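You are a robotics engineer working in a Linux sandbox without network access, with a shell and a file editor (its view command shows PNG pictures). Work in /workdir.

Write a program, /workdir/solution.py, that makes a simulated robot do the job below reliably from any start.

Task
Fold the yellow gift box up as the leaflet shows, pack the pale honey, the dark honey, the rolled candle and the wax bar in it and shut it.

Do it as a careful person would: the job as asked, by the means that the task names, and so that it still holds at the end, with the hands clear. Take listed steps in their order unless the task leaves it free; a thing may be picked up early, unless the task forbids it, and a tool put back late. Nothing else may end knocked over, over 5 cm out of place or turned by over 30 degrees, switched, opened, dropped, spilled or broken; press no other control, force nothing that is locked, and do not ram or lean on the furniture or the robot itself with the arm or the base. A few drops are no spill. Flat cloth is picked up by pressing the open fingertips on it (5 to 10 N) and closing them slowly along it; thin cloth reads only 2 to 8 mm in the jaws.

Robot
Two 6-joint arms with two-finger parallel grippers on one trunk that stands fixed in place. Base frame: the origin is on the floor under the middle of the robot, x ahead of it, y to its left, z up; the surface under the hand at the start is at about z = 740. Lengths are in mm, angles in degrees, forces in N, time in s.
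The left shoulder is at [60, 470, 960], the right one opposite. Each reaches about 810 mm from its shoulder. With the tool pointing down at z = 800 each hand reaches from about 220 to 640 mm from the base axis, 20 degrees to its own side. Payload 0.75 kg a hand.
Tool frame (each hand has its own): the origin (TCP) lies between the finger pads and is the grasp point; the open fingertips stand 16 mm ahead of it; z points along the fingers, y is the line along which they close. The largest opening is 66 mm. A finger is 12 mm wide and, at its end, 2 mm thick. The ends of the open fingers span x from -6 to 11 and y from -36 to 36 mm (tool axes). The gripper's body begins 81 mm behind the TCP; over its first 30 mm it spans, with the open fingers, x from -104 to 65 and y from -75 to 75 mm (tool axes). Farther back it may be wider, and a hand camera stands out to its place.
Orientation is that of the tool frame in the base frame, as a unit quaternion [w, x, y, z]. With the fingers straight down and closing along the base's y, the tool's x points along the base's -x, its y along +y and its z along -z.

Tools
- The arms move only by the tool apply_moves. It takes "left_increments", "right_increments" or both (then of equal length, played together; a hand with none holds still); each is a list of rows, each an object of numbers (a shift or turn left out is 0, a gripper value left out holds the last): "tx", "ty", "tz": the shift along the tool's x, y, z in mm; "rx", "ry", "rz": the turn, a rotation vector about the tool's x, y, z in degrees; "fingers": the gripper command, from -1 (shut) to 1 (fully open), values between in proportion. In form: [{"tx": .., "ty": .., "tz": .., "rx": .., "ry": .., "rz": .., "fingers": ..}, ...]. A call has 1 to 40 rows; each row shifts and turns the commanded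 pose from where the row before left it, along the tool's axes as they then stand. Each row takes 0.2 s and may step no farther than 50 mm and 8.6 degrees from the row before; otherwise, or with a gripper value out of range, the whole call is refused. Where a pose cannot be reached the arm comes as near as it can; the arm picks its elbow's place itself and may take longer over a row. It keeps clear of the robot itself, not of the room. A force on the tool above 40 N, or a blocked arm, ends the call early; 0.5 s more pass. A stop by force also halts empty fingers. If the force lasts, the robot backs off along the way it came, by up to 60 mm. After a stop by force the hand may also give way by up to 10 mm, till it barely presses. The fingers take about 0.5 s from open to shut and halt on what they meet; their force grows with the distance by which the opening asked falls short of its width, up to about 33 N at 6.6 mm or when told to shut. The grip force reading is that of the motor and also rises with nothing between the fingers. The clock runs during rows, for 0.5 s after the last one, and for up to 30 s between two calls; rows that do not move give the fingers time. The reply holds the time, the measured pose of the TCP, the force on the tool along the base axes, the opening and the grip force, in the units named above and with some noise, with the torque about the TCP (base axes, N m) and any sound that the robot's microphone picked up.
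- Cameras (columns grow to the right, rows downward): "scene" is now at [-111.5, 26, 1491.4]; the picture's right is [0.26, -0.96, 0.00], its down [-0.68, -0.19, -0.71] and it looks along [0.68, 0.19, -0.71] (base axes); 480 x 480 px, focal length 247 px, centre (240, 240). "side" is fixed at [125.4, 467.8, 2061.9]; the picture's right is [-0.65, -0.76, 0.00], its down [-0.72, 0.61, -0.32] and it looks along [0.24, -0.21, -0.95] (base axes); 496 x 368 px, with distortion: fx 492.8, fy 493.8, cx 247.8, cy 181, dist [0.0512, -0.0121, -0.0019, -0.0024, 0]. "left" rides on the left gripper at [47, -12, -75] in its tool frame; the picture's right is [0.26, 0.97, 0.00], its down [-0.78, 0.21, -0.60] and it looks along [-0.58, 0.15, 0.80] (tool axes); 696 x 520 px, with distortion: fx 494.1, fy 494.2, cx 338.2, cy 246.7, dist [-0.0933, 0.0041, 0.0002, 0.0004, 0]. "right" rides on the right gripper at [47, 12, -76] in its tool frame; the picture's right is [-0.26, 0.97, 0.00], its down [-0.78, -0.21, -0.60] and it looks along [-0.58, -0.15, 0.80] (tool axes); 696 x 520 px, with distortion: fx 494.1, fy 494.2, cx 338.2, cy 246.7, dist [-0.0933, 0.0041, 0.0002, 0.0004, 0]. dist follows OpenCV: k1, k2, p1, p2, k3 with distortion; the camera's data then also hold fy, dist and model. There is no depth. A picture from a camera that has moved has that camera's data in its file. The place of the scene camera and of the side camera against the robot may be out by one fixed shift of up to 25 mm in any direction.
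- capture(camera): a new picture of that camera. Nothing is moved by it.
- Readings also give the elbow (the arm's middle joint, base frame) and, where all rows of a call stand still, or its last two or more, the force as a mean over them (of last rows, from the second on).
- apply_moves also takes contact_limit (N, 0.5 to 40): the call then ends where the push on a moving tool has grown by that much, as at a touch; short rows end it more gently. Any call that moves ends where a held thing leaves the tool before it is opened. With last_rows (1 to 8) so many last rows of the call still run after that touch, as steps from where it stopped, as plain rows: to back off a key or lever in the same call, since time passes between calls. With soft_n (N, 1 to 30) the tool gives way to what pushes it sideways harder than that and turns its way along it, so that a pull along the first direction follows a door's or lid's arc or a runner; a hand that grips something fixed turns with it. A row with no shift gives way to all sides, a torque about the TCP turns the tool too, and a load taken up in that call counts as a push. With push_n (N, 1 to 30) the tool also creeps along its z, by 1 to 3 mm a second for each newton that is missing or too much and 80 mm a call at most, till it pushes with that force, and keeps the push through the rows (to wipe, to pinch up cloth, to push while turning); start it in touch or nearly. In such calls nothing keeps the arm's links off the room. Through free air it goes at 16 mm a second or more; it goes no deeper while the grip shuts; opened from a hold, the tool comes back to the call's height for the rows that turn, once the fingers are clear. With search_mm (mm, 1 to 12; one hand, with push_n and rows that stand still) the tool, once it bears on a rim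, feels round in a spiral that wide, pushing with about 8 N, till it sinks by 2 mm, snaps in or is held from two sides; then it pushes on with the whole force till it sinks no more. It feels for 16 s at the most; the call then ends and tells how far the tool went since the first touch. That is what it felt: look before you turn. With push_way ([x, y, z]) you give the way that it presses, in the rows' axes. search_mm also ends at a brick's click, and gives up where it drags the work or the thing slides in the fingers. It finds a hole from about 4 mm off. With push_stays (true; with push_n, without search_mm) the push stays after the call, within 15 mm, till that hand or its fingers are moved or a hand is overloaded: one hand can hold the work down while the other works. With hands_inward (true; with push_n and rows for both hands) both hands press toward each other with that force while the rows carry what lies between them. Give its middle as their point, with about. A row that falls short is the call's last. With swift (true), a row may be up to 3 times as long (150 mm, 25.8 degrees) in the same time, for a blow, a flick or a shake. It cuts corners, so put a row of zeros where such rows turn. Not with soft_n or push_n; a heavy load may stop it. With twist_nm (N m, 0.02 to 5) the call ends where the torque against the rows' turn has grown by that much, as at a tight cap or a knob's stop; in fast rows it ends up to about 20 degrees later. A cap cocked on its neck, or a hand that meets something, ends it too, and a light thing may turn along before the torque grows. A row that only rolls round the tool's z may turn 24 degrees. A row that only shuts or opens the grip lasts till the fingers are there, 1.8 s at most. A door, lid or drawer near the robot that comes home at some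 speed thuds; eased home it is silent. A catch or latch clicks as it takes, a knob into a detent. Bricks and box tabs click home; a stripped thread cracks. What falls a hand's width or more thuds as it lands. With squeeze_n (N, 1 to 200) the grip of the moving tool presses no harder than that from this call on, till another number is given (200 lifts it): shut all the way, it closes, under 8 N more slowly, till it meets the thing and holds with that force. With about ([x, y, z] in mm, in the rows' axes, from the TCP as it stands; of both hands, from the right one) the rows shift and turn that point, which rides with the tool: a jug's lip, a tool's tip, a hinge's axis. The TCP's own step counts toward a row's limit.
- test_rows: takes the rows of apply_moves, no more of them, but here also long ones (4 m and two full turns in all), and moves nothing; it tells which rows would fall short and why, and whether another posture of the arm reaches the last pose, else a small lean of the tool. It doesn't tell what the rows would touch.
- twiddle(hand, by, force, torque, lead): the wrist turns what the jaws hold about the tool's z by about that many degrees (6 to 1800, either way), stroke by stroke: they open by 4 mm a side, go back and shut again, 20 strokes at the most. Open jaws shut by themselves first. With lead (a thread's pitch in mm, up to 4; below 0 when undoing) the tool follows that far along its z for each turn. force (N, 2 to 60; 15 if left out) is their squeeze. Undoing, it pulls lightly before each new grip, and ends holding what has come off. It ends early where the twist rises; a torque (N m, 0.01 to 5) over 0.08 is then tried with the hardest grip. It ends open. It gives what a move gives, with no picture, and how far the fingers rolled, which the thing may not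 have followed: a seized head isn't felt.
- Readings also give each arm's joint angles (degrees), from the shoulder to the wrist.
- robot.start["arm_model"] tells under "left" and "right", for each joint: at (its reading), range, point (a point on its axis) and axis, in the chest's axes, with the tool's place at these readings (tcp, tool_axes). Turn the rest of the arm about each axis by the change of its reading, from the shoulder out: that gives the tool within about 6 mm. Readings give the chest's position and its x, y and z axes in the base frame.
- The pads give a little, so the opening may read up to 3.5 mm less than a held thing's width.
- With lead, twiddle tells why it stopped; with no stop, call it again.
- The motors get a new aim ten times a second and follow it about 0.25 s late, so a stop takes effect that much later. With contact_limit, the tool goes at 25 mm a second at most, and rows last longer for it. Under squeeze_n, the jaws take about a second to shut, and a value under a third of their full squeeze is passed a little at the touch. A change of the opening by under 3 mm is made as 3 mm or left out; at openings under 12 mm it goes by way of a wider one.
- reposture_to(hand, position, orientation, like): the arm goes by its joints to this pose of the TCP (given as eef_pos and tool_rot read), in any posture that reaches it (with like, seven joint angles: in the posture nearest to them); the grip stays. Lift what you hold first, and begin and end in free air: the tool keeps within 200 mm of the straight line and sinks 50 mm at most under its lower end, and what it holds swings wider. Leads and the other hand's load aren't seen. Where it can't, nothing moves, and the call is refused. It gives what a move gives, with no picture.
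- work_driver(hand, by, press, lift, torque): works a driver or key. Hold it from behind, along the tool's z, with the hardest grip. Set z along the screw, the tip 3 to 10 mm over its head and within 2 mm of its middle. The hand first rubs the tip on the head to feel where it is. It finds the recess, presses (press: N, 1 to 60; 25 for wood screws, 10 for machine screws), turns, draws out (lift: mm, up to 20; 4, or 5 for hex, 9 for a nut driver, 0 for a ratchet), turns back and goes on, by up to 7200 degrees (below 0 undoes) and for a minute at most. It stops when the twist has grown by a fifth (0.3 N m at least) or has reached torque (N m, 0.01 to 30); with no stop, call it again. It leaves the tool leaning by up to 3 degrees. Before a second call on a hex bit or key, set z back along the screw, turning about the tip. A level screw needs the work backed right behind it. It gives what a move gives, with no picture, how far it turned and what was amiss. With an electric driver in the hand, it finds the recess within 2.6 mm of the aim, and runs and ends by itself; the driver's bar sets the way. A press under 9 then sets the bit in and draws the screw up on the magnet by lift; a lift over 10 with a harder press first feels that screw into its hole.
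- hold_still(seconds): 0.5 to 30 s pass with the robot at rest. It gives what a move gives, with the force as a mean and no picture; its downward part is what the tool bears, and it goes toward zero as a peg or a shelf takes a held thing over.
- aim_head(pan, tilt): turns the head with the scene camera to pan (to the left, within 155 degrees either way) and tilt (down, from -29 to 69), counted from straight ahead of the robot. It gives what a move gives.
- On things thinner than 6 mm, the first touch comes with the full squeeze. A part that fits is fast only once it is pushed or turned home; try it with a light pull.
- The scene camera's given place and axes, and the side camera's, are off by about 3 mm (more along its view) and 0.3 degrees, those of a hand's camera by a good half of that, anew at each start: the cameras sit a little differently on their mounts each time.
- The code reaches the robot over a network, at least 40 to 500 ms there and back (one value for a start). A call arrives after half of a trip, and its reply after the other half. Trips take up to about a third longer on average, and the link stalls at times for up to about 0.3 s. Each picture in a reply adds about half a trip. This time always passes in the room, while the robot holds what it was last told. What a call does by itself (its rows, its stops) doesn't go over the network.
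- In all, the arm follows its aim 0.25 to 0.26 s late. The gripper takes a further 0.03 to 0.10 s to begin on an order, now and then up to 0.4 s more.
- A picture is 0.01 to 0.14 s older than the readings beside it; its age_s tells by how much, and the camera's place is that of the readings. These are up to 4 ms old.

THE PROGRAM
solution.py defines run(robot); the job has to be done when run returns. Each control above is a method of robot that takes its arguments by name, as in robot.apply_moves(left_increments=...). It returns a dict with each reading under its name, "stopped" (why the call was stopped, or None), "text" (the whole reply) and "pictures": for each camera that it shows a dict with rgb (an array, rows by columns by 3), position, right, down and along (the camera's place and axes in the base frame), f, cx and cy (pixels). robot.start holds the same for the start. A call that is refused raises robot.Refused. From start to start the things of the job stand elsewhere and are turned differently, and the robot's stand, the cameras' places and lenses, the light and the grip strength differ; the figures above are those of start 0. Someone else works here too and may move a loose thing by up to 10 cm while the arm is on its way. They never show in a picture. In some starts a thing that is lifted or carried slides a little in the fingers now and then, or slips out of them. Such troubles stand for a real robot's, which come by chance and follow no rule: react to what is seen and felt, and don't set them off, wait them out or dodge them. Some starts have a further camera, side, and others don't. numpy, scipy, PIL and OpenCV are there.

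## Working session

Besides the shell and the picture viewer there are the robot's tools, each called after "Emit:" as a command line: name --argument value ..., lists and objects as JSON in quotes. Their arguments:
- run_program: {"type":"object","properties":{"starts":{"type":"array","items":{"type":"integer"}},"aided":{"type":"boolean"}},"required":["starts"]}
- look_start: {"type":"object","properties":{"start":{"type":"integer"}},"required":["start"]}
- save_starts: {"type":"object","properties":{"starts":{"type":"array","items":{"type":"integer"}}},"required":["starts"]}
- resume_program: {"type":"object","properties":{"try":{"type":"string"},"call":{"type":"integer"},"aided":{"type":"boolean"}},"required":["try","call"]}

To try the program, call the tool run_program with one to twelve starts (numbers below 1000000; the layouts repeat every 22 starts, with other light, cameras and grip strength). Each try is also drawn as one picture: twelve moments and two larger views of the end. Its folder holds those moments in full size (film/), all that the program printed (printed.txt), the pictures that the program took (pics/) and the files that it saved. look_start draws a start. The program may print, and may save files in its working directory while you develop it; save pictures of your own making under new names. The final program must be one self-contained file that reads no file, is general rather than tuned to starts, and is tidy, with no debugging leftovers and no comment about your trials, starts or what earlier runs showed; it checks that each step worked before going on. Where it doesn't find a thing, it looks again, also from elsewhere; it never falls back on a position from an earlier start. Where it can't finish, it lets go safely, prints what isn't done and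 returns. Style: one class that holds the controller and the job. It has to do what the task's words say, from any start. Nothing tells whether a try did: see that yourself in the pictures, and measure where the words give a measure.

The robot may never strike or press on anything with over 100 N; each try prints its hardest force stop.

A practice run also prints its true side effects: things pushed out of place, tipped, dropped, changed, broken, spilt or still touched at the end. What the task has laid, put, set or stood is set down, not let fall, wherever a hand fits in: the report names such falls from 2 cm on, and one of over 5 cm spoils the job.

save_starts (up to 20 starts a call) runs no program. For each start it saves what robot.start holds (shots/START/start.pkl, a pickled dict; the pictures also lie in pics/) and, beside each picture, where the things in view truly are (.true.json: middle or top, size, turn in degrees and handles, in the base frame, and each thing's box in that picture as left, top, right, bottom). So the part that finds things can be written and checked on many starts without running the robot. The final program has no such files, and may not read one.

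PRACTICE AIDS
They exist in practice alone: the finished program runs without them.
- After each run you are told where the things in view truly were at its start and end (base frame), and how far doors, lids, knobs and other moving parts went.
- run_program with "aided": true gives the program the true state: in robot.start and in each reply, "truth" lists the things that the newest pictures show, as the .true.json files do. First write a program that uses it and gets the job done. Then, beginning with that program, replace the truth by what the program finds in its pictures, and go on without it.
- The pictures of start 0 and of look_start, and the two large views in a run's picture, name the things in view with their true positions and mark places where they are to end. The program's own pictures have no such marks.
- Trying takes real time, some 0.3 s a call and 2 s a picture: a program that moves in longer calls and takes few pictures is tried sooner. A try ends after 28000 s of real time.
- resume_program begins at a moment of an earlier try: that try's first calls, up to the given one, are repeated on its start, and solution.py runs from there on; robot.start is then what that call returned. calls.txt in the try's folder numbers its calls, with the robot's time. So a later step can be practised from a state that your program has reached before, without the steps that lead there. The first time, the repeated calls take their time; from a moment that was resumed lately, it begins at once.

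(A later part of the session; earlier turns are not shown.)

```bash
cd /workdir && for s in 2 5 7 9; do echo "== $s"; awk '/step7/,/step9/' data/106_start$s/out.txt | grep -E "sweep_ear|LOOK" | sed 's/  */ /g; s/\[ /[/g' | awk '/LOOK/{print "";next}{o="";for(i=1;i<=NF;i++) if($i~/^[lr]be=|^bw=/) o=o $i ","; printf "%s| ",o}'; done; ./lg 106 7 172 183;  ./lg 106 7 200 211
```

```text
== 2
| rbe=5,bw=85,| rbe=36,bw=87,| rbe=52,| rbe=61,| rbe=71,| rbe=82,| rbe=107,bw=81,| rbe=137,bw=70,| rbe=78,| | rbe=82,| rbe=118,| rbe=165,| rbe=95,| | 
| lbe=12,bw=76,| lbe=38,bw=80,| lbe=51,| lbe=60,| lbe=69,| lbe=79,| lbe=100,bw=70,| lbe=129,bw=68,| lbe=73,| | lbe=78,| lbe=107,| lbe=137,bw=47,| lbe=80,bw=63,| | 
== 5
| rbe=5,bw=85,| rbe=38,bw=87,| rbe=52,| rbe=60,| rbe=69,| rbe=80,| rbe=104,bw=82,| rbe=133,bw=77,| rbe=75,| | | rbe=99,bw=72,| rbe=132,| rbe=77,| | 
| lbe=11,bw=78,| lbe=38,bw=81,| lbe=53,| lbe=61,| lbe=70,| lbe=80,bw=80,| lbe=102,bw=71,| lbe=131,bw=68,| lbe=74,bw=70,| | | lbe=103,| lbe=140,bw=66,| lbe=81,bw=68,| | 
== 7
| rbe=6,bw=84,| rbe=38,bw=86,| rbe=52,| rbe=61,| rbe=69,| rbe=79,bw=84,| rbe=101,bw=74,| rbe=129,bw=70,| rbe=73,| | | rbe=104,| rbe=134,bw=50,| rbe=78,bw=64,| | 
| lbe=13,bw=76,| lbe=40,bw=81,| lbe=53,| lbe=61,| lbe=69,| lbe=79,| lbe=100,bw=70,| lbe=128,bw=68,| lbe=72,bw=70,| | | lbe=102,| lbe=132,bw=50,| lbe=77,bw=64,| | 
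== 9
| rbe=1,bw=85,| rbe=34,bw=87,| rbe=49,bw=86,| rbe=58,| rbe=67,| rbe=80,bw=87,| rbe=103,bw=81,| rbe=132,bw=75,| rbe=75,| | | rbe=104,| rbe=141,bw=73,| rbe=82,| | 
| lbe=11,bw=76,| lbe=38,bw=82,| lbe=52,| lbe=62,| lbe=71,| lbe=82,| lbe=103,bw=74,| lbe=134,bw=70,| lbe=76,| | | lbe=104,| lbe=141,bw=65,| lbe=83,bw=68,| | 
172 sweep_ear [20 -121 12] e [-1. -0.3 -0.9] F [2 -3 13] w 26.2 box[-9 -1 1]0/0 rbe=69
173 sweep_ear [19 -118 12] e [0.1 -0.4 0.3] F [-1 -3 14] w 29.4 box[-9 -1 1]0/0 rbe=79 bw=84
174 sweep_ear [23 -111 15] e [-0.2 0.4 0.4] F [-3 0 16] w 47.0 box[-9 -1 1]0/0 rbe=101 bw=74
175 sweep_ear [26 -102 16] e [0.2 0.5 0.9] F [-1 0 14] w 64.4 box[-9 -1 1]0/0 rbe=129 bw=70
176 wait [26 -102 16] e [0.2 0. -0. ] F [-4 0 14] w 64.6 box[-9 -1 1]0/0 
177 sweep_ear [13 -125 6] e [1.8 0.7 1.3] F [2 0 2] w 7.0 box[-7 3 1]1/0 rbe=73
178 sweep_ear [15 -125 12] e [-1.1 0.6 0. ] F [1 -1 -5] w 7.0 box[-7 4 2]0/0 
179 sweep_ear [19 -113 6] e [0.8 0.4 -0.1] F [-7 3 7] w 6.8 box[-6 4 1]1/0 
180 press [19 -113 6] e [0.8 0.4 -0.3] F [1 -1 8] w 6.4 box[-6 4 1]1/0 
181 sweep_ear [19 -99 9] e [1.8 -2.6 -0.4] F [2 -5 12] w 35.2 box[-5 1 1]1/0 rbe=104 rfe=123
182 sweep_ear [28 -88 13] e [0.3 -3.7 -0.2] F [3 -4 10] w 65.6 box[-5 -1 2]1/0 rfe=86 rbe=134 bw=50
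183 wait [28 -92 13] e [-0. 0.1 0. ] F [1 -3 9] w 65.6 box[-5 -1 2]1/0 
200 sweep_ear [25 126 12] e [-1.6 0.2 -0.1] F [4 4 15] w 25.2 box[-9 -2 1]0/0 lbe=53
201 sweep_ear [20 125 12] e [-1.1 -0.4 0.5] F [4 3 13] w 24.4 box[-9 -2 1]0/0 lbe=61
202 sweep_ear [20 123 13] e [-1. 0.7 -0.7] F [3 3 14] w 25.8 box[-9 -2 1]0/0 lbe=69
203 sweep_ear [19 120 12] e [-0.1 0. 0.1] F [3 3 14] w 29.8 box[-9 -2 1]0/0 lbe=79
204 sweep_ear [23 113 15] e [-0.1 -0.5 0.4] F [0 2 16] w 47.2 box[-9 -2 1]0/0 lbe=100 bw=70
205 sweep_ear [26 104 16] e [0.1 -0.6 0.4] F [-3 2 14] w 64.8 box[-9 -2 1]0/0 lbe=128 bw=68
206 wait [26 103 16] e [0.2 -0. 0. ] F [-3 1 14] w 64.8 box[-9 -2 1]0/0 
207 sweep_ear [13 127 6] e [1.8 0.8 1.6] F [2 0 2] w 8.8 box[-6 -7 1]-0/0 lbe=72 bw=70
208 sweep_ear [15 127 13] e [0.5 -0.2 0.5] F [-1 0 -4] w 8.8 box[-7 -7 1]0/0 
209 sweep_ear [19 113 6] e [0.9 0.3 0.2] F [-6 -2 9] w 8.6 box[-6 -7 1]-0/0 
210 press [19 113 6] e [1.8 0.8 0.3] F [6 2 9] w 8.4 box[-6 -7 1]-1/0 
211 sweep_ear [19 99 9] e [2.1 3.4 -0.2] F [4 5 9] w 35.4 box[-5 -6 1]-0/0 lbe=102 lfe=122
```

```bash
cd /workdir && cat > tr <<'E'
#!/bin/bash
# ./tr NNN fromstep tostep 'regex of creases'
for d in /workdir/data/$1_*; do echo "== ${d##*_}"; awk "/step$2 /,/step$3 /" $d/out.txt | grep -vE "settle|travel|PLACE" | sed 's/  */ /g; s/\[ /[/g' | awk -v p="^($4)=" '/^#/{printf "\n%s %s ",$1,$3;next}/FAIL/{printf "FAIL ";next}/heard/{printf "CLICK ";next}/LOOK/{next}{o="";for(i=1;i<=NF;i++) if($i~p) o=o $i " "; printf "%s|",o}'; echo; done
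E
chmod +x tr; ./tr 106 13 16 'bw|[lr]wt|[lr]iw'
```

```text
== start2

#244 seat_back[] |bw=92 |bw=88 |bw=85 ||
#254 lock_side[1] ||liw=15 lwt=44 bw=81 |lwt=63 |liw=17 lwt=69 |liw=14 lwt=76 bw=83 |liw=12 |lwt=78 |lwt=81 |lwt=83 |lwt=80 |lwt=90 liw=18 |lwt=93 liw=29 bw=85 |lwt=95 liw=59 |liw=62 |liw=69 lwt=94 |liw=94 lwt=76 |liw=109 lwt=70 ||liw=106 lwt=74 ||CLICK liw=100 lwt=81 |bw=87 |||
#285 lock_side[-1] ||riw=15 rwt=45 |riw=12 rwt=69 |rwt=76 |riw=9 rwt=84 |riw=7 rwt=88 |rwt=90 ||rwt=92 |rwt=86 |rwt=98 |riw=24 |riw=52 |riw=59 |riw=72 rwt=92 |riw=82 rwt=82 |rwt=85 |riw=97 rwt=75 |riw=99 rwt=80 |CLICK ||bw=89 |riw=94 rwt=86 ||||
#318 square_side[-1] 
== start5

#254 seat_back[] |bw=92 |bw=88 |||
#263 lock_side[1] ||liw=17 lwt=41 bw=83 |liw=15 lwt=64 |lwt=73 |liw=12 lwt=78 |lwt=82 |lwt=84 ||lwt=86 |lwt=84 |lwt=89 liw=18 |lwt=92 liw=30 |liw=59 lwt=95 bw=85 |liw=63 |liw=86 lwt=82 |liw=84 |liw=97 lwt=74 |liw=105 lwt=70 |lwt=74 ||CLICK liw=98 lwt=82 ||||
#292 lock_side[-1] |bw=87 |riw=15 rwt=44 |rwt=47 |riw=11 rwt=66 |rwt=75 |riw=9 rwt=81 |riw=8 rwt=84 |rwt=86 ||||rwt=96 |rwt=100 riw=20 |riw=51 |riw=59 |riw=68 rwt=94 |riw=95 rwt=76 |CLICK riw=99 rwt=80 |bw=89 |rwt=83 ||riw=94 rwt=86 ||||
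#322 square_side[-1] 
== start7

#254 seat_back[] |bw=92 |bw=88 |bw=86 ||
#264 lock_side[1] ||liw=14 lwt=49 bw=81 |liw=11 lwt=74 |lwt=82 |liw=14 lwt=85 |liw=10 |liw=13 |liw=10 lwt=88 |liw=13 |liw=8 |lwt=81 liw=29 bw=84 |lwt=89 liw=36 |liw=61 lwt=92 |liw=66 lwt=94 |liw=87 lwt=81 |liw=80 lwt=86 |liw=94 lwt=76 |liw=104 lwt=71 |liw=106 lwt=74 ||CLICK liw=99 lwt=81 |bw=87 |||
#295 lock_side[-1] FAIL FAIL |
== start9

#252 seat_back[] |bw=92 |bw=88 |bw=87 ||
#262 lock_side[1] ||liw=15 lwt=51 bw=84 |liw=11 lwt=78 |lwt=86 |lwt=91 |liw=8 |liw=10 |||liw=8 |lwt=84 liw=25 bw=86 |lwt=93 liw=32 |liw=54 lwt=98 |liw=59 |liw=74 lwt=90 |liw=79 lwt=87 ||liw=94 lwt=77 |liw=104 lwt=71 |liw=106 lwt=75 ||CLICK liw=98 lwt=82 ||||
#294 lock_side[-1] ||riw=15 rwt=40 |rwt=44 |riw=11 rwt=68 |rwt=76 |riw=9 rwt=84 |riw=7 rwt=85 |rwt=90 |rwt=87 |rwt=92 |rwt=89 |rwt=96 |rwt=100 riw=22 bw=88 |riw=51 |riw=59 |riw=67 rwt=95 |riw=93 rwt=77 |riw=103 rwt=72 |riw=106 rwt=74 ||CLICK riw=98 rwt=83 |||
#321 square_side[-1] 
```

```bash
cd /workdir && for s in 2 7; do ./lg 106 $s 66 104 | grep -E "raise_wall|wait" | grep -vE "^#" | grep -E "[bf]w=1[0-9][0-9]" -A2; done; ./lg 106 2 494 520 'travel|reposture|settle'
```

```text
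68 raise_wall [124 93 26] e [8.6 2.1 11.5] F [8 3 5] w 5.9 box[58 -18 2]-22/1 lbe=-24 bw=147
69 wait [20 116 26] e [7.3 4.8 11.1] F [6 3 3] w 5.9 box[-7 -10 3]-3/1 
70 raise_wall [55 122 43] e [2.4 0.6 1.9] F [-5 -4 7] w 2.0 box[-4 -15 39]-6/14 lbe=4 lwt=8 low=2 liw=4 bw=94
--
94 raise_wall [-20 116 26] e [0.2 2.9 8.6] F [-14 -2 17] w 6.8 box[12 -12 2]-2/0 lfe=-23 fw=147
95 wait [-20 116 26] e [0.6 3.2 8.5] F [-12 -1 17] w 6.8 box[12 -12 4]-2/1 
96 raise_wall [-55 122 43] e [0.6 1.2 2. ] F [5 4 0] w 2.0 box[14 -9 28]5/11 lfe=5 low=2 lwt=6 fw=93
72 raise_wall [87 108 26] e [8.6 2.3 8.3] F [5 2 12] w 6.4 box[19 4 2]-17/0 lbe=-23 bw=146
73 raise_wall [87 108 26] e [8.7 2.3 8. ] F [6 2 13] w 6.8 box[18 4 3]-17/1 
74 wait [20 116 26] e [7.7 4.6 7.8] F [5 3 13] w 6.8 box[-19 -3 3]-2/1 
--
102 raise_wall [-20 116 26] e [-0.6 3.1 7.9] F [-12 0 16] w 7.6 box[1 -6 2]1/0 lfe=-20 fw=146
103 wait [-20 116 26] e [-0.5 3.5 7.5] F [-10 0 15] w 7.8 box[1 -7 3]1/1 
104 raise_wall [-55 122 43] e [0. 2. 1.5] F [7 4 -4] w 2.0 box[0 -4 30]6/11 lfe=5 lwt=5 low=2 liw=4 fw=93
495 free_box [46 -354 203] e [1.1 1.6 0.9] F [-3 6 -3] w 0.0 box[3 -6 1]-1/0 
LOOK 1 [384.5 277.3 -40.6] d [1.4 6.6 1.2] lwt=90/82 liw=89/97
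502 shut_lid [57 0 181] e [0.4 -0.1 0.2] F [14 2 1] w 66.0 box[3 -6 1]-1/0 
503 shut_lid [28 0 165] e [0.6 0. 1.9] F [12 1 2] w 65.9 box[3 -6 1]-1/0 tuck=68 lid=10 bw=91
504 shut_lid [17 0 148] e [0.3 0.3 -0.9] F [0 0 5] w 59.5 box[3 -6 1]-1/0 tuck=94 lid=14
505 shut_lid [16 0 139] e [0.4 0.8 3.4] F [3 -1 1] w 49.1 box[3 -6 1]-1/0 tuck=109
506 shut_lid [-1 0 123] e [0.9 0.6 4.1] F [8 1 4] w 48.6 box[3 -6 1]-1/0 tuck=114 lid=27
507 shut_lid [-12 0 98] e [1. 1. 2.6] F [5 1 3] w 48.8 box[3 -6 1]-1/0 tuck=123 lid=46
508 shut_lid [-14 0 83] e [0.4 1.2 2.2] F [1 0 4] w 48.8 box[4 -5 1]-1/0 tuck=126 lid=58
509 shut_lid [-25 0 80] e [2.7 1.3 1.6] F [-4 -1 3] w 66.0 box[4 -6 1]-1/0 tuck=105 lid=61
510 shut_lid [-30 0 77] e [1.1 1.5 0.8] F [-6 -1 3] w 65.7 box[4 -6 1]-1/0 lid=78 tuck=100
511 shut_lid [-31 0 72] e [1.5 1.4 0.8] F [-6 -1 4] w 65.7 box[4 -6 1]-1/0 lid=87 tuck=92
LOOK 1 [388.3 277.8 -40.8] d [4.5 7. 0.8] lid=94/87 tuck=82/92 lwt=90/82 liw=89/97
#513 step29 press_lid[] t=1174
517 press_lid [-45 0 65] e [-0.2 -0.7 -0.7] F [2 1 5] w 0.0 box[1 -8 1]-1/0 lid=90 tuck=89
518 press_lid [-45 0 90] e [0.8 0.5 1.5] F [2 0 -3] w 0.0 box[1 -8 1]-1/0 
LOOK 1 [387.4 279.9 -40.6] d [3.7 9.1 1. ] lid=97/91 tuck=81/89 lwt=90/82 liw=89/97
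#520 END t=1186
```

```bash
cd /workdir && wc -l src/*.py && cat src/6_job.py
```

```text
  298 src/1_geometry.py
  191 src/2_grips.py
  255 src/3_vision.py
  152 src/4_room.py
  344 src/5_motion.py
  456 src/6_job.py
   69 src/dev.py
   14 src/truth.py
 1779 total
    # ------------------------------------------------------------ moving the box

    def merits(self, stage, places):
        """How much leeway and room (up to 30) a stage has with the box at each of these places."""
        table = self.room.table
        merits = np.minimum(-(places[:, :2] @ table[:, :2].T + table[:, 2]).max(1) - 35, 30)
        for hand, group in stage.groups:
            poses = on_table(places[merits > -10])[:, None]
            spare = np.max([leeway(getattr(self, hand), poses @ path, bend)[0] for path in group for bend in (1, -1)], 0)
            merits[merits > -10] = np.minimum(merits[merits > -10], 2 * spare)
        room = clearance(self.room, apply(on_table(places[merits > -10]), stage.room)).min(1)
        merits[merits > -10] = np.minimum(merits[merits > -10], room * 30 / stage.enough)
        return merits

    def better_place(self, name, grips):
        """A clearly better place for a stage, to which one of the grips can take the box; else its present place."""
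        needs = STAGES[name]
        transport = stage([[[grip] for grip in grips]], [box_corners(self.expected)], enough=8)

        def best(places, count):
            merits = self.merits(needs, places) - .02 * norm((places - self.place) * (1, 1, 3))
            order = np.argsort(-merits)[:200]
            ways = np.linspace(self.place, places[order], 5)[1:].reshape(-1, 3)
            merits = merits[order] + np.minimum(self.merits(transport, ways).reshape(4, -1).min(0) - 8, 0)
            return places[order[np.argsort(-merits)[:count]]], merits.max()

        coarse, _ = best(lattice(range(260, 560, 20), range(160, 640, 20), range(-70, 71, 10)), 5)
        fine, merit = best((coarse[:, None] + lattice(range(-15, 16, 5), range(-15, 16, 5), range(-6, 7, 2))).reshape(-1, 3), 1)
        return fine[0] if merit > 1.25 * self.merits(needs, self.place[None])[0] else self.place

    def way_to(self, place):
        return invert(self.box) @ on_table(np.linspace(self.place, place, 7))

    def steer(self):
        """Slides the flat blank, under two fingertips, to where its back wall can be raised."""
        for _ in range(4):
            self.look()
            grips = [steering_grip(), steering_grip() @ FLIP]
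            place = self.better_place("back wall", grips)
            if (place == self.place).all():
                return
            paths = [self.way_to(place) @ grip for grip in grips]
            path = paths[self.choose(*paths)[0]]
            self.approach([shift(z=6) @ path[0], *path], 57)
            self.go(path[0], step=2)
            self.press(18)
            self.go(path[1:], step=8, angle=2, push=-18 * Z)
            self.go([shift(z=6) @ path[-1], shift(z=40) @ path[-1]], step=10)
            self.state.update(zip(STATE, place))

    def take_front_wall(self, path):
        """Shuts the fingers on the front wall, which may lean out, and draws it upright to the path's beginning."""
        leaning = shift(.5 * min(self.state["front"] - 86, 0)) @ path[0]
        self.approach([leaning, *path], 40, [leaning @ shift(z=-20)])
        self.go([blend(leaning, path[0], part) for part in (.3, .6, 1, 1)], (40, 10, 0), squeeze_n=200)
        self.pinch()
        self.state["front"] = 85

    def carry(self, name):
        """Takes the box by its front wall to a good place for a stage."""
        for _ in range(3):
            grips = [carrying_grip(), carrying_grip() @ FLIP]
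            place = self.better_place(name, grips)
            if (place == self.place).all():
                return
            paths = [self.way_to(place) @ grip for grip in grips]
            path = paths[self.choose(*paths)[0]]
            self.take_front_wall(path)
            self.go([*shift(z=1) @ path, path[-1]], step=12, angle=3)
            self.grip(30)
            self.go(path[-1] @ shift(z=-40))
            self.state.update(zip(STATE, place))
            self.look()

    # ------------------------------------------------------------ folding

    def require(self, crease, least):
        self.look()
        if self.state[crease] < least:
            raise RuntimeError(f"the crease {crease} stands at {self.state[crease]:.0f} degrees only")

    def pry_ear(self, end):
        """One fingertip pins the flat wall; the other bites the edge of its left ear and bends it up from the table."""
        span = 8.5 + 52.7 * cos(self.state[EAR[end], 1])
        self.approach([prying_pose(end, 8, -2, 66)] + [prying_pose(end, 2, lean, 61) for lean in range(0, 47, 5)], 66)
        self.changes = {(EAR[end], 1): 26}
        self.go(prying_pose(end, CARD, -2, 66), step=2)
        self.press(23)
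        self.go([prying_pose(end, 2.5, -2, width) for width in np.interp(range(1, 7), (0, 3), (66, span))], 46,
                push=(0, -2, -23), squeeze_n=6.5)
        self.go([prying_pose(end, 2.5, lean, span - lean ** 2 / 400) for lean in np.r_[0, np.linspace(2, 47, 13)]],
                push=(0, -3, -26))
        self.go([prying_pose(end, 3, 46, span - 5)] * 2)
        self.go([prying_pose(end, *key) for key in ((4, 45, 60), (7, 42, 66), (10, 36, 66), (14, 30, 66))], (56, 66, 66),
                angle=7, late=True, squeeze_n=200)
        self.go([prying_pose(end, 30, 15, 66), prying_pose(end, 60, 0, 66)])
        self.require((EAR[end], 1), 19)

    def raise_wall(self, end):
        """Swings a wall far past upright by its left ear, so that it stays upright; the back wall also moves the box on."""
        wall, ear = WALL[end], (EAR[end], 1)
        if self.state[wall] > 77:
            return
        if self.state[wall] < 20 and self.state[ear] < 19:
            self.pry_ear(end)
        rising = wall_path(end, self.state[wall] * (self.state[wall] > 6), 120)
        self.changes = {wall: 89, ear: 4}
        place = self.better_place("front wall", rising[-1:]) if end > 0 else self.place
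        way = self.way_to(place)
        path = [*rising, *(shift(z=3) @ way[1:-1] @ rising[-1] if (place != self.place).any() else []),
                *way[-1] @ wall_path(end, 120, 168)]
        self.approach([shift(z=-1) @ path[0], *path], 56, [shift(0, 22, -1) @ path[0], shift(0, 11, -1) @ path[0]])
        self.go([path[0]] * 5, (56, 0), squeeze_n=200)
        self.pinch()
        self.go(path, step=15, angle=3)
        self.state.update(zip(STATE, place))
        self.wait(4)
        self.go([shift(z=-1) @ wall_pose(end, 120, -10), wall_pose(end, 92, 0)], angle=3)
        self.grip(30)
        self.go(wall_pose(end, 92, 0) @ shift(z=-60))
        self.require(wall, 77)

    def sweep_ear(self, end, side, keys, offset):
        """Pushes an ear in through rows of `ear_pose` and lets it come back.

        The pinning finger must not slide, so each piece of the path begins where the hand has really got to.
        """
        release = np.array([(*keys[-1, :3], width) for width in np.linspace(66, 8, 9)])
        self.go(shift(*offset) @ [shift(z=4), SAME] @ ear_pose(end, side, *keys[0]), step=3)
        self.press(13)
        extra = 0
        for piece, force in [(keys[first:first + 5], 13) for first in range(0, len(keys) - 1, 4)] + [(release, 9)]:
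            if piece is release:
                self.wait(3)
            poses = np.array([ear_pose(end, side, *key) for key in piece[1:]])
            self.go(shift(*offset) @ poses, piece[:, 3], angle=3, push=-(force + extra) * Z, squeeze_n=20)
            offset, extra = (self.reached() - poses[-1])[:3, 3], np.clip(extra + .4 * (force - self.load), -8, 8)
            self.arm.q = posture_for(self.arm, self.box @ shift(*offset) @ poses[-1], self.arm.q)
        self.go(shift(z=5) @ self.aimed())

    def fold_ear(self, end, side):
        """The back wall gives way more, so its ears get a second push from nearer by."""
        ear = EAR[end], side
        if self.state[ear] > 65:
            return
        keys = ear_stages(end, 8)
        path = [ear_pose(end, side, *key) for key in keys]
        self.approach([shift(z=6) @ path[0], *path], 66, [path[0] @ shift(z=-40)])
        self.changes = {WALL[end]: 78, ear: 86}
        self.sweep_ear(end, side, keys, np.zeros(3))
        if end > 0:
            self.sweep_ear(end, side, between([(10, 25, 86, 8), (10, 25, 87, 36), (8, 25, 76, 66)], 4), (6, -12 * side, 0))
        self.require(ear, 65)

    def rock(self, side):
        """Rolls the box over a side wall, which stays behind on the table, so that this wall stands up half way."""
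        if self.state["outer", side] > 33:
            return
        grip = rocking_grip(side, 88)
        path = [rocked(side, roll) @ rocking_grip(side, 90) for roll in np.linspace(0, 92, 13)]
        self.take_front_wall([grip, *path])
        self.changes = {("outer", side): 44}
        self.go(path, angle=4)
        self.wait(2)
        self.go(path[::-1], angle=6)
        self.go([grip] * 3, 30)
        self.go(grip @ shift(z=-60))
        self.require(("outer", side), 33)

    def seat_back(self):
        """Sets the back wall upright by its left ear, which brings the back ears down on the base."""
        grip = back_ear_grip(1, self.state["back"], self.state["back ear", 1])
        path = [grip, back_ear_grip(1, 92, 90), shift(z=-1) @ back_ear_grip(1, 93, 90)]
        self.approach(path, 34)
        self.pinch()
        self.changes = {"back": 84, ("outer", 1): 37}
        self.go(path[1:], step=5, angle=3)
        self.go(back_ear_grip(1, 89, 88))
        self.grip(30)
        self.go(self.aimed() @ shift(z=-60))
        self.require("back", 78)

    def stroke(self, side, *keys):
        """Moves through key rows of `side_pose`, and comes to rest at each."""
        for rows in np.linspace(keys[:-1], keys[1:], 7, axis=1):
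            self.go([side_pose(side, *row) for row in rows[1:]], abs(rows[:, 3]), angle=6, late=True)

    def curl(self, side):
        """The fingers walk over the inner wall, holding it down in turn, until they straddle it and can bend it in."""
        self.stroke(side, (48, 74, -43, 24), (48, 69, -20, 26), (48, 68, 15, 26), (48, 68, 15, 0), (48, 68, -28, 0),
                    (48, 68, -28, -64), (48, 67, 12, -64), (44, 65, 10, -45), (38, 54, 4, -43), (36, 44, 0, -39))
        self.state.update(zip(STATE, apply(self.box, -20 * side * Y)[:2]))

    def seat_tabs(self, side):
        """Pinches the inner wall to the outer one and draws it down by leaning the hand inward."""
        self.stroke(side, (56, 44, 0, -39), (68, 33, 0, -27), (66, 18, 0, -29), (74, 18, 2, -22), (80, 20, 6, -15),
                    (85, 21, 6, -9), (88, 21, 0, -4), (90, 20, 0, 0))
        for lean in 11, 16, 21, 25:
            self.go(side_pose(side, 90 - .3 * lean, 18, -lean), angle=2)
            if self.clicked:
                break
        way_out = [(70, 90, 0, -40)] if self.clicked else [(45, 50, 0, -62), (45, 62, -28, -62), (70, 110, -28, -62)]
        self.stroke(side, (90 - .3 * lean, 18, -lean, 0), (70, 24, 0, -40), *way_out)

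    def lock_side(self, side):
        """Raises a side wall, rolls its inner half over the ears and pushes it home until its tabs click."""
        creases = [(name, side) for name in ("outer", "top", "inner")]
        if creases[0] in self.locked:
            return
        path = side_path(side, *(self.state[crease] for crease in creases))
        rest = [side_pose(side, 60, 60, lean) for lean in range(-60, 25, 10)] + [side_pose(side, 90, 20, 0)]
        self.approach(path + rest, 32, [path[0] @ shift(z=-25)])
        self.pinch()
        self.changes = dict.fromkeys(creases, UPRIGHT)
        self.go(path[1:], angle=4)
        self.go([side_pose(side, *key) for key in ((53, 90, -59, 3), (52, 87, -57, 6), (51, 83, -53, 14), (49, 79, -48, 20),
                                                   (48, 74, -43, 24))], (0, 0, 0, 14, 20, 24))
        self.curl(side)
        self.clicked = False
        self.seat_tabs(side)
        if not self.clicked:
            raise RuntimeError("the tabs of the side wall didn't click")
        self.locked.update(creases + [(ear, side) for ear in EAR.values()])
        self.state.update(dict.fromkeys(self.locked, UPRIGHT))
        self.changes = {}
        self.look()

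    def square_side(self, side):
        """Presses the top of a locked side wall flat."""
        self.approach([side_pose(side, 87, 76, 0)], 0)
        self.go(side_pose(side, 87, 66, 0), step=2)
        self.press(20)
        self.go([side_pose(side, 87, 72, 0), side_pose(side, 87, 100, 0)])

    # ------------------------------------------------------------ packing

    def grip_merits(self, arm, name, poses):
        """How much leeway and room (up to 25) an arm has when it takes a thing in each of these poses of the base frame."""
        others = {other: place for other, place in self.room.goods.items() if other != name}
        room = SimpleNamespace(leaflet=self.room.leaflet, board=None, goods=others)
        spare = leeway(arm, np.stack([poses, shift(z=80) @ poses], -3), 1)[0]
        return np.minimum(np.minimum(spare, 2 * clearance(room, apply(poses, HAND_CORNERS)).min(-1)), 25) + .02 * spare

    def grips_on(self, arm, name):
        """The left hand has to hold a thing as it goes into the box; the right hand is free."""
        leans = [GOODS[name].lean] if arm is self.left else range(10, 41, 10)
        step = 10 if name != "wax bar" else 180 if arm is self.left else 90
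        return np.array([goods_grip(name, 0 * X, heading, lean) for heading, lean in lattice(range(0, 360, step), leans)])

    def best_grip(self, arm, name):
        grips = self.grips_on(arm, name)
        merits = self.grip_merits(arm, name, standing(self.room.goods[name]) @ grips)
        return merits.max(), grips[merits.argmax()]

    def take(self, name):
        """Looks where a thing is now, lifts it, and gives the hand's pose on it."""
        self.look_at_goods(list(self.room.goods), [name], self.room.goods[name])
        merit, grip = self.best_grip(self.arm, name)
        if merit < 2:
            raise RuntimeError(f"the {self.arm.name} hand can't get at the {name}")
        pose = invert(self.box) @ standing(self.room.goods[name]) @ grip
        self.approach([pose], 66)
        self.grip(0, squeeze=15)
        if self.width < GOODS[name].width - 7:
            raise RuntimeError(f"the fingers missed the {name}")
        self.arm.took_at = self.box @ pose
        self.go(shift(z=45) @ pose)
        return grip

    def set_down(self, pose):
        self.go(shift(z=6) @ pose)
        self.settle()
        self.go(pose, step=3)
        if self.width < 15:
            raise RuntimeError("a thing has slipped out of the fingers")
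        self.grip(self.width + 8)
        self.arm.took_at = None
        self.go(shift(z=75) @ pose)

    def put(self, pose):
        """Stands what the hand holds outside the box; the pose is the hand's, in the base frame."""
        self.travel(self.choose([shift(z=45) @ invert(self.box) @ pose])[1], height=65)
        self.set_down(invert(self.box) @ pose)

    def bring_nearer(self, name):
        """The right hand stands a thing on a free spot of the table, turned so that the left hand can take it."""
        self.park()
        with self.using(self.right):
            grip = self.take(name)
            spots = lattice(range(280, 560, 20), range(-140, 240, 20), [TABLE_Z])
            table = self.room.table
            spots = spots[(clearance(self.room, spots) > 42) & (norm(spots[:, :2] - self.place[:2]) > 230)
                          & ((spots[:, :2] @ table[:, :2].T + table[:, 2]).max(1) < -40)]
            if not len(spots):
                raise RuntimeError("there is no free spot between the hands")
            poses = on_table([(x, y, yaw) for x, y, _ in spots for yaw in range(0, 360, 20)])
            merits = np.minimum(self.grip_merits(self.right, name, poses @ grip),
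                                self.grip_merits(self.left, name, poses[:, None] @ self.grips_on(self.left, name)).max(1))
            best = poses[merits.argmax()]
            self.put(best @ grip)
            self.room.goods[name] = np.r_[best[:2, 3], atan2(best[1, 0], best[0, 0]), 0]
            self.park()

    def pack(self, name):
        if name not in self.room.goods:
            return
        if self.best_grip(self.left, name)[0] < 8:
            self.bring_nearer(name)
        self.take(name)
        path = packing_path(name)
        self.travel(self.choose(path)[1], height=65)
        self.go(path[1:-1])
        self.set_down(path[-1])
        del self.room.goods[name]
        self.look()

    # ------------------------------------------------------------ the lid

    def hold_box(self):
        """The right hand bears on the right wall, so that the box doesn't tip while the lid's flaps are folded."""
        if self.holding is not None:
            return
        with self.using(self.right):
            pose = holding_pose(HOLDING[self.choose(*([holding_pose(heading)] for heading in HOLDING))[0]])
            self.holding = self.box @ holding_path(pose)
            self.approach([shift(z=8) @ pose], 0, holding_path(pose))
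            self.go(pose, step=2)
            for force in range(16, 41, 6):
                self.press(force)
                if self.load > 14:
                    break
        self.look()

    def free_box(self):
        if self.holding is None:
            return
        with self.using(self.right):
            path, self.holding = invert(self.box) @ self.holding, None
            self.go([self.reached(), shift(z=10) @ self.reached(), *shift(z=5) @ path[::-1]])
            self.park()

    def fold_wing(self, side):
        wing = "wing", side
        if self.state[wing] > 86:
            return
        self.hold_box()
        path = [wing_pose(side, angle, self.state["lid"]) for angle in np.linspace(self.state[wing], 164, 33)]
        self.approach(path, 30)
        self.pinch()
        self.changes = {wing: 95}
        self.go(path[1:])
        self.wait(3)
        self.go([wing_pose(side, angle, self.state["lid"]) for angle in np.linspace(164, 94, 12)])
        self.grip(20)
        self.require(wing, 86)

    def fold_tuck(self):
        if self.state["tuck"] > 45:
            return
        self.hold_box()
        lid, angles = self.state["lid"], np.linspace(self.state["tuck"], 100, 21)
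        paths = sum((either_way([tuck_pose(angle, slant, lid) for angle in angles]) for slant in (0, 25, -25)), [])
        path = np.array(paths[self.choose(*paths)[0]])
        self.approach(path, 30)
        self.pinch()
        self.changes = {"tuck": 56}
        self.go(path)
        self.wait(3)
        self.go(path[angles > 56][::-1])
        self.grip(20)
        self.go(self.aimed() @ shift(z=-40))
        self.require("tuck", 45)

    def shut_lid(self):
        """Curls the tuck flap in, leads it behind the front wall and pushes the lid down."""
        self.free_box()
        self.look()
        if self.state["lid"] > 75 and self.state["tuck"] > 80:
            return
        poses, widths = closing_path(self.state["tuck"], 7)
        lean = atan2(poses[-1][0, 2], -poses[-1][2, 2])
        for lid, lean, width in between([(66, lean, widths[-1]), (70, lean - 8, 66), (82, -2, 66), (89, -8, 66)], 7)[1:]:
            poses.append(lid_pose(lid, lean, width))
            widths.append(width)
        path = either_way(poses)[self.choose(*either_way(poses))[0]]
        self.approach(path, widths[0])
        self.changes = {"lid": 86, "tuck": 92}
        for first in range(0, len(path) - 1, 7):
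            self.go(path[first + 1:first + 8], widths[first:first + 8], late=True)
        self.state.update(zip(STATE, apply(self.box, 12 * X)[:2]))
        self.require("lid", 75)
        if self.state["tuck"] < 80:
            raise RuntimeError("the tuck flap is outside the front wall")

    def press_lid(self):
        self.approach([hand_pose((-45, 0, 90))], 0)
        self.changes = {"lid": 90}
        self.go(hand_pose((-45, 0, 65)), step=3)
        self.go(hand_pose((-45, 0, 90)))
        self.require("lid", 87)

    # ------------------------------------------------------------ the whole job

    def let_go(self):
        """Puts back what a hand carries, frees both hands from the box and lifts them clear."""
        for arm in self.left, self.right:
            with self.using(arm):
                if arm.took_at is not None and self.width > 15:
                    self.put(arm.took_at)
                elif arm is self.right and self.holding is not None:
                    self.free_box()
                elif self.reached()[2, 3] < self.headroom:
                    self.grip(66 if len(self.room.goods) == len(GOODS) else max(30, self.width))
                    self.go(shift(z=10) @ self.reached() @ shift(z=-30))
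                arm.took_at = None
                self.park()

    def insist(self, step, *arguments):
        """Does a step; after trouble it lets go, looks at the box again and tries anew."""
        for attempt in range(ATTEMPTS):
            try:
                if attempt and step != self.survey:
                    self.let_go()
                    self.look()
                return step(*arguments)
            except RuntimeError:
                if attempt == ATTEMPTS - 1:
                    raise

    def plan(self):
        return {
            "finding the things": [(self.survey,)],
            "the front and back walls": [(self.steer,), (self.raise_wall, 1), (self.raise_wall, -1)],
            "the ears": [(self.carry, "ears")] + [(self.fold_ear, end, side) for end in (-1, 1) for side in (-1, 1)],
            "the outer side walls": [(self.carry, "rocking"), (self.rock, -1), (self.rock, 1)],
            "the inner side walls": [(self.carry, "sides"), (self.seat_back,), (self.lock_side, 1), (self.lock_side, -1),
                                     (self.square_side, -1), (self.square_side, 1)],
            "packing": [(self.look,), (self.carry, "packing")] + [(self.pack, name) for name in GOODS],
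            "the lid's flaps": [(self.carry, "lid"), (self.fold_wing, -1), (self.fold_wing, 1), (self.fold_tuck,)],
            "shutting the lid": [(self.shut_lid,), (self.press_lid,)]}

    def run(self):
        plan = self.plan()
        try:
            for part in list(plan):
                for step in plan[part]:
                    self.insist(*step)
                del plan[part]
        except RuntimeError as trouble:
            print(f"Stopped, because {trouble}. Not done: {', '.join(plan)}.")
            with suppress(RuntimeError):
                self.let_go()


def run(robot):
    GiftBoxJob(robot).run()
```

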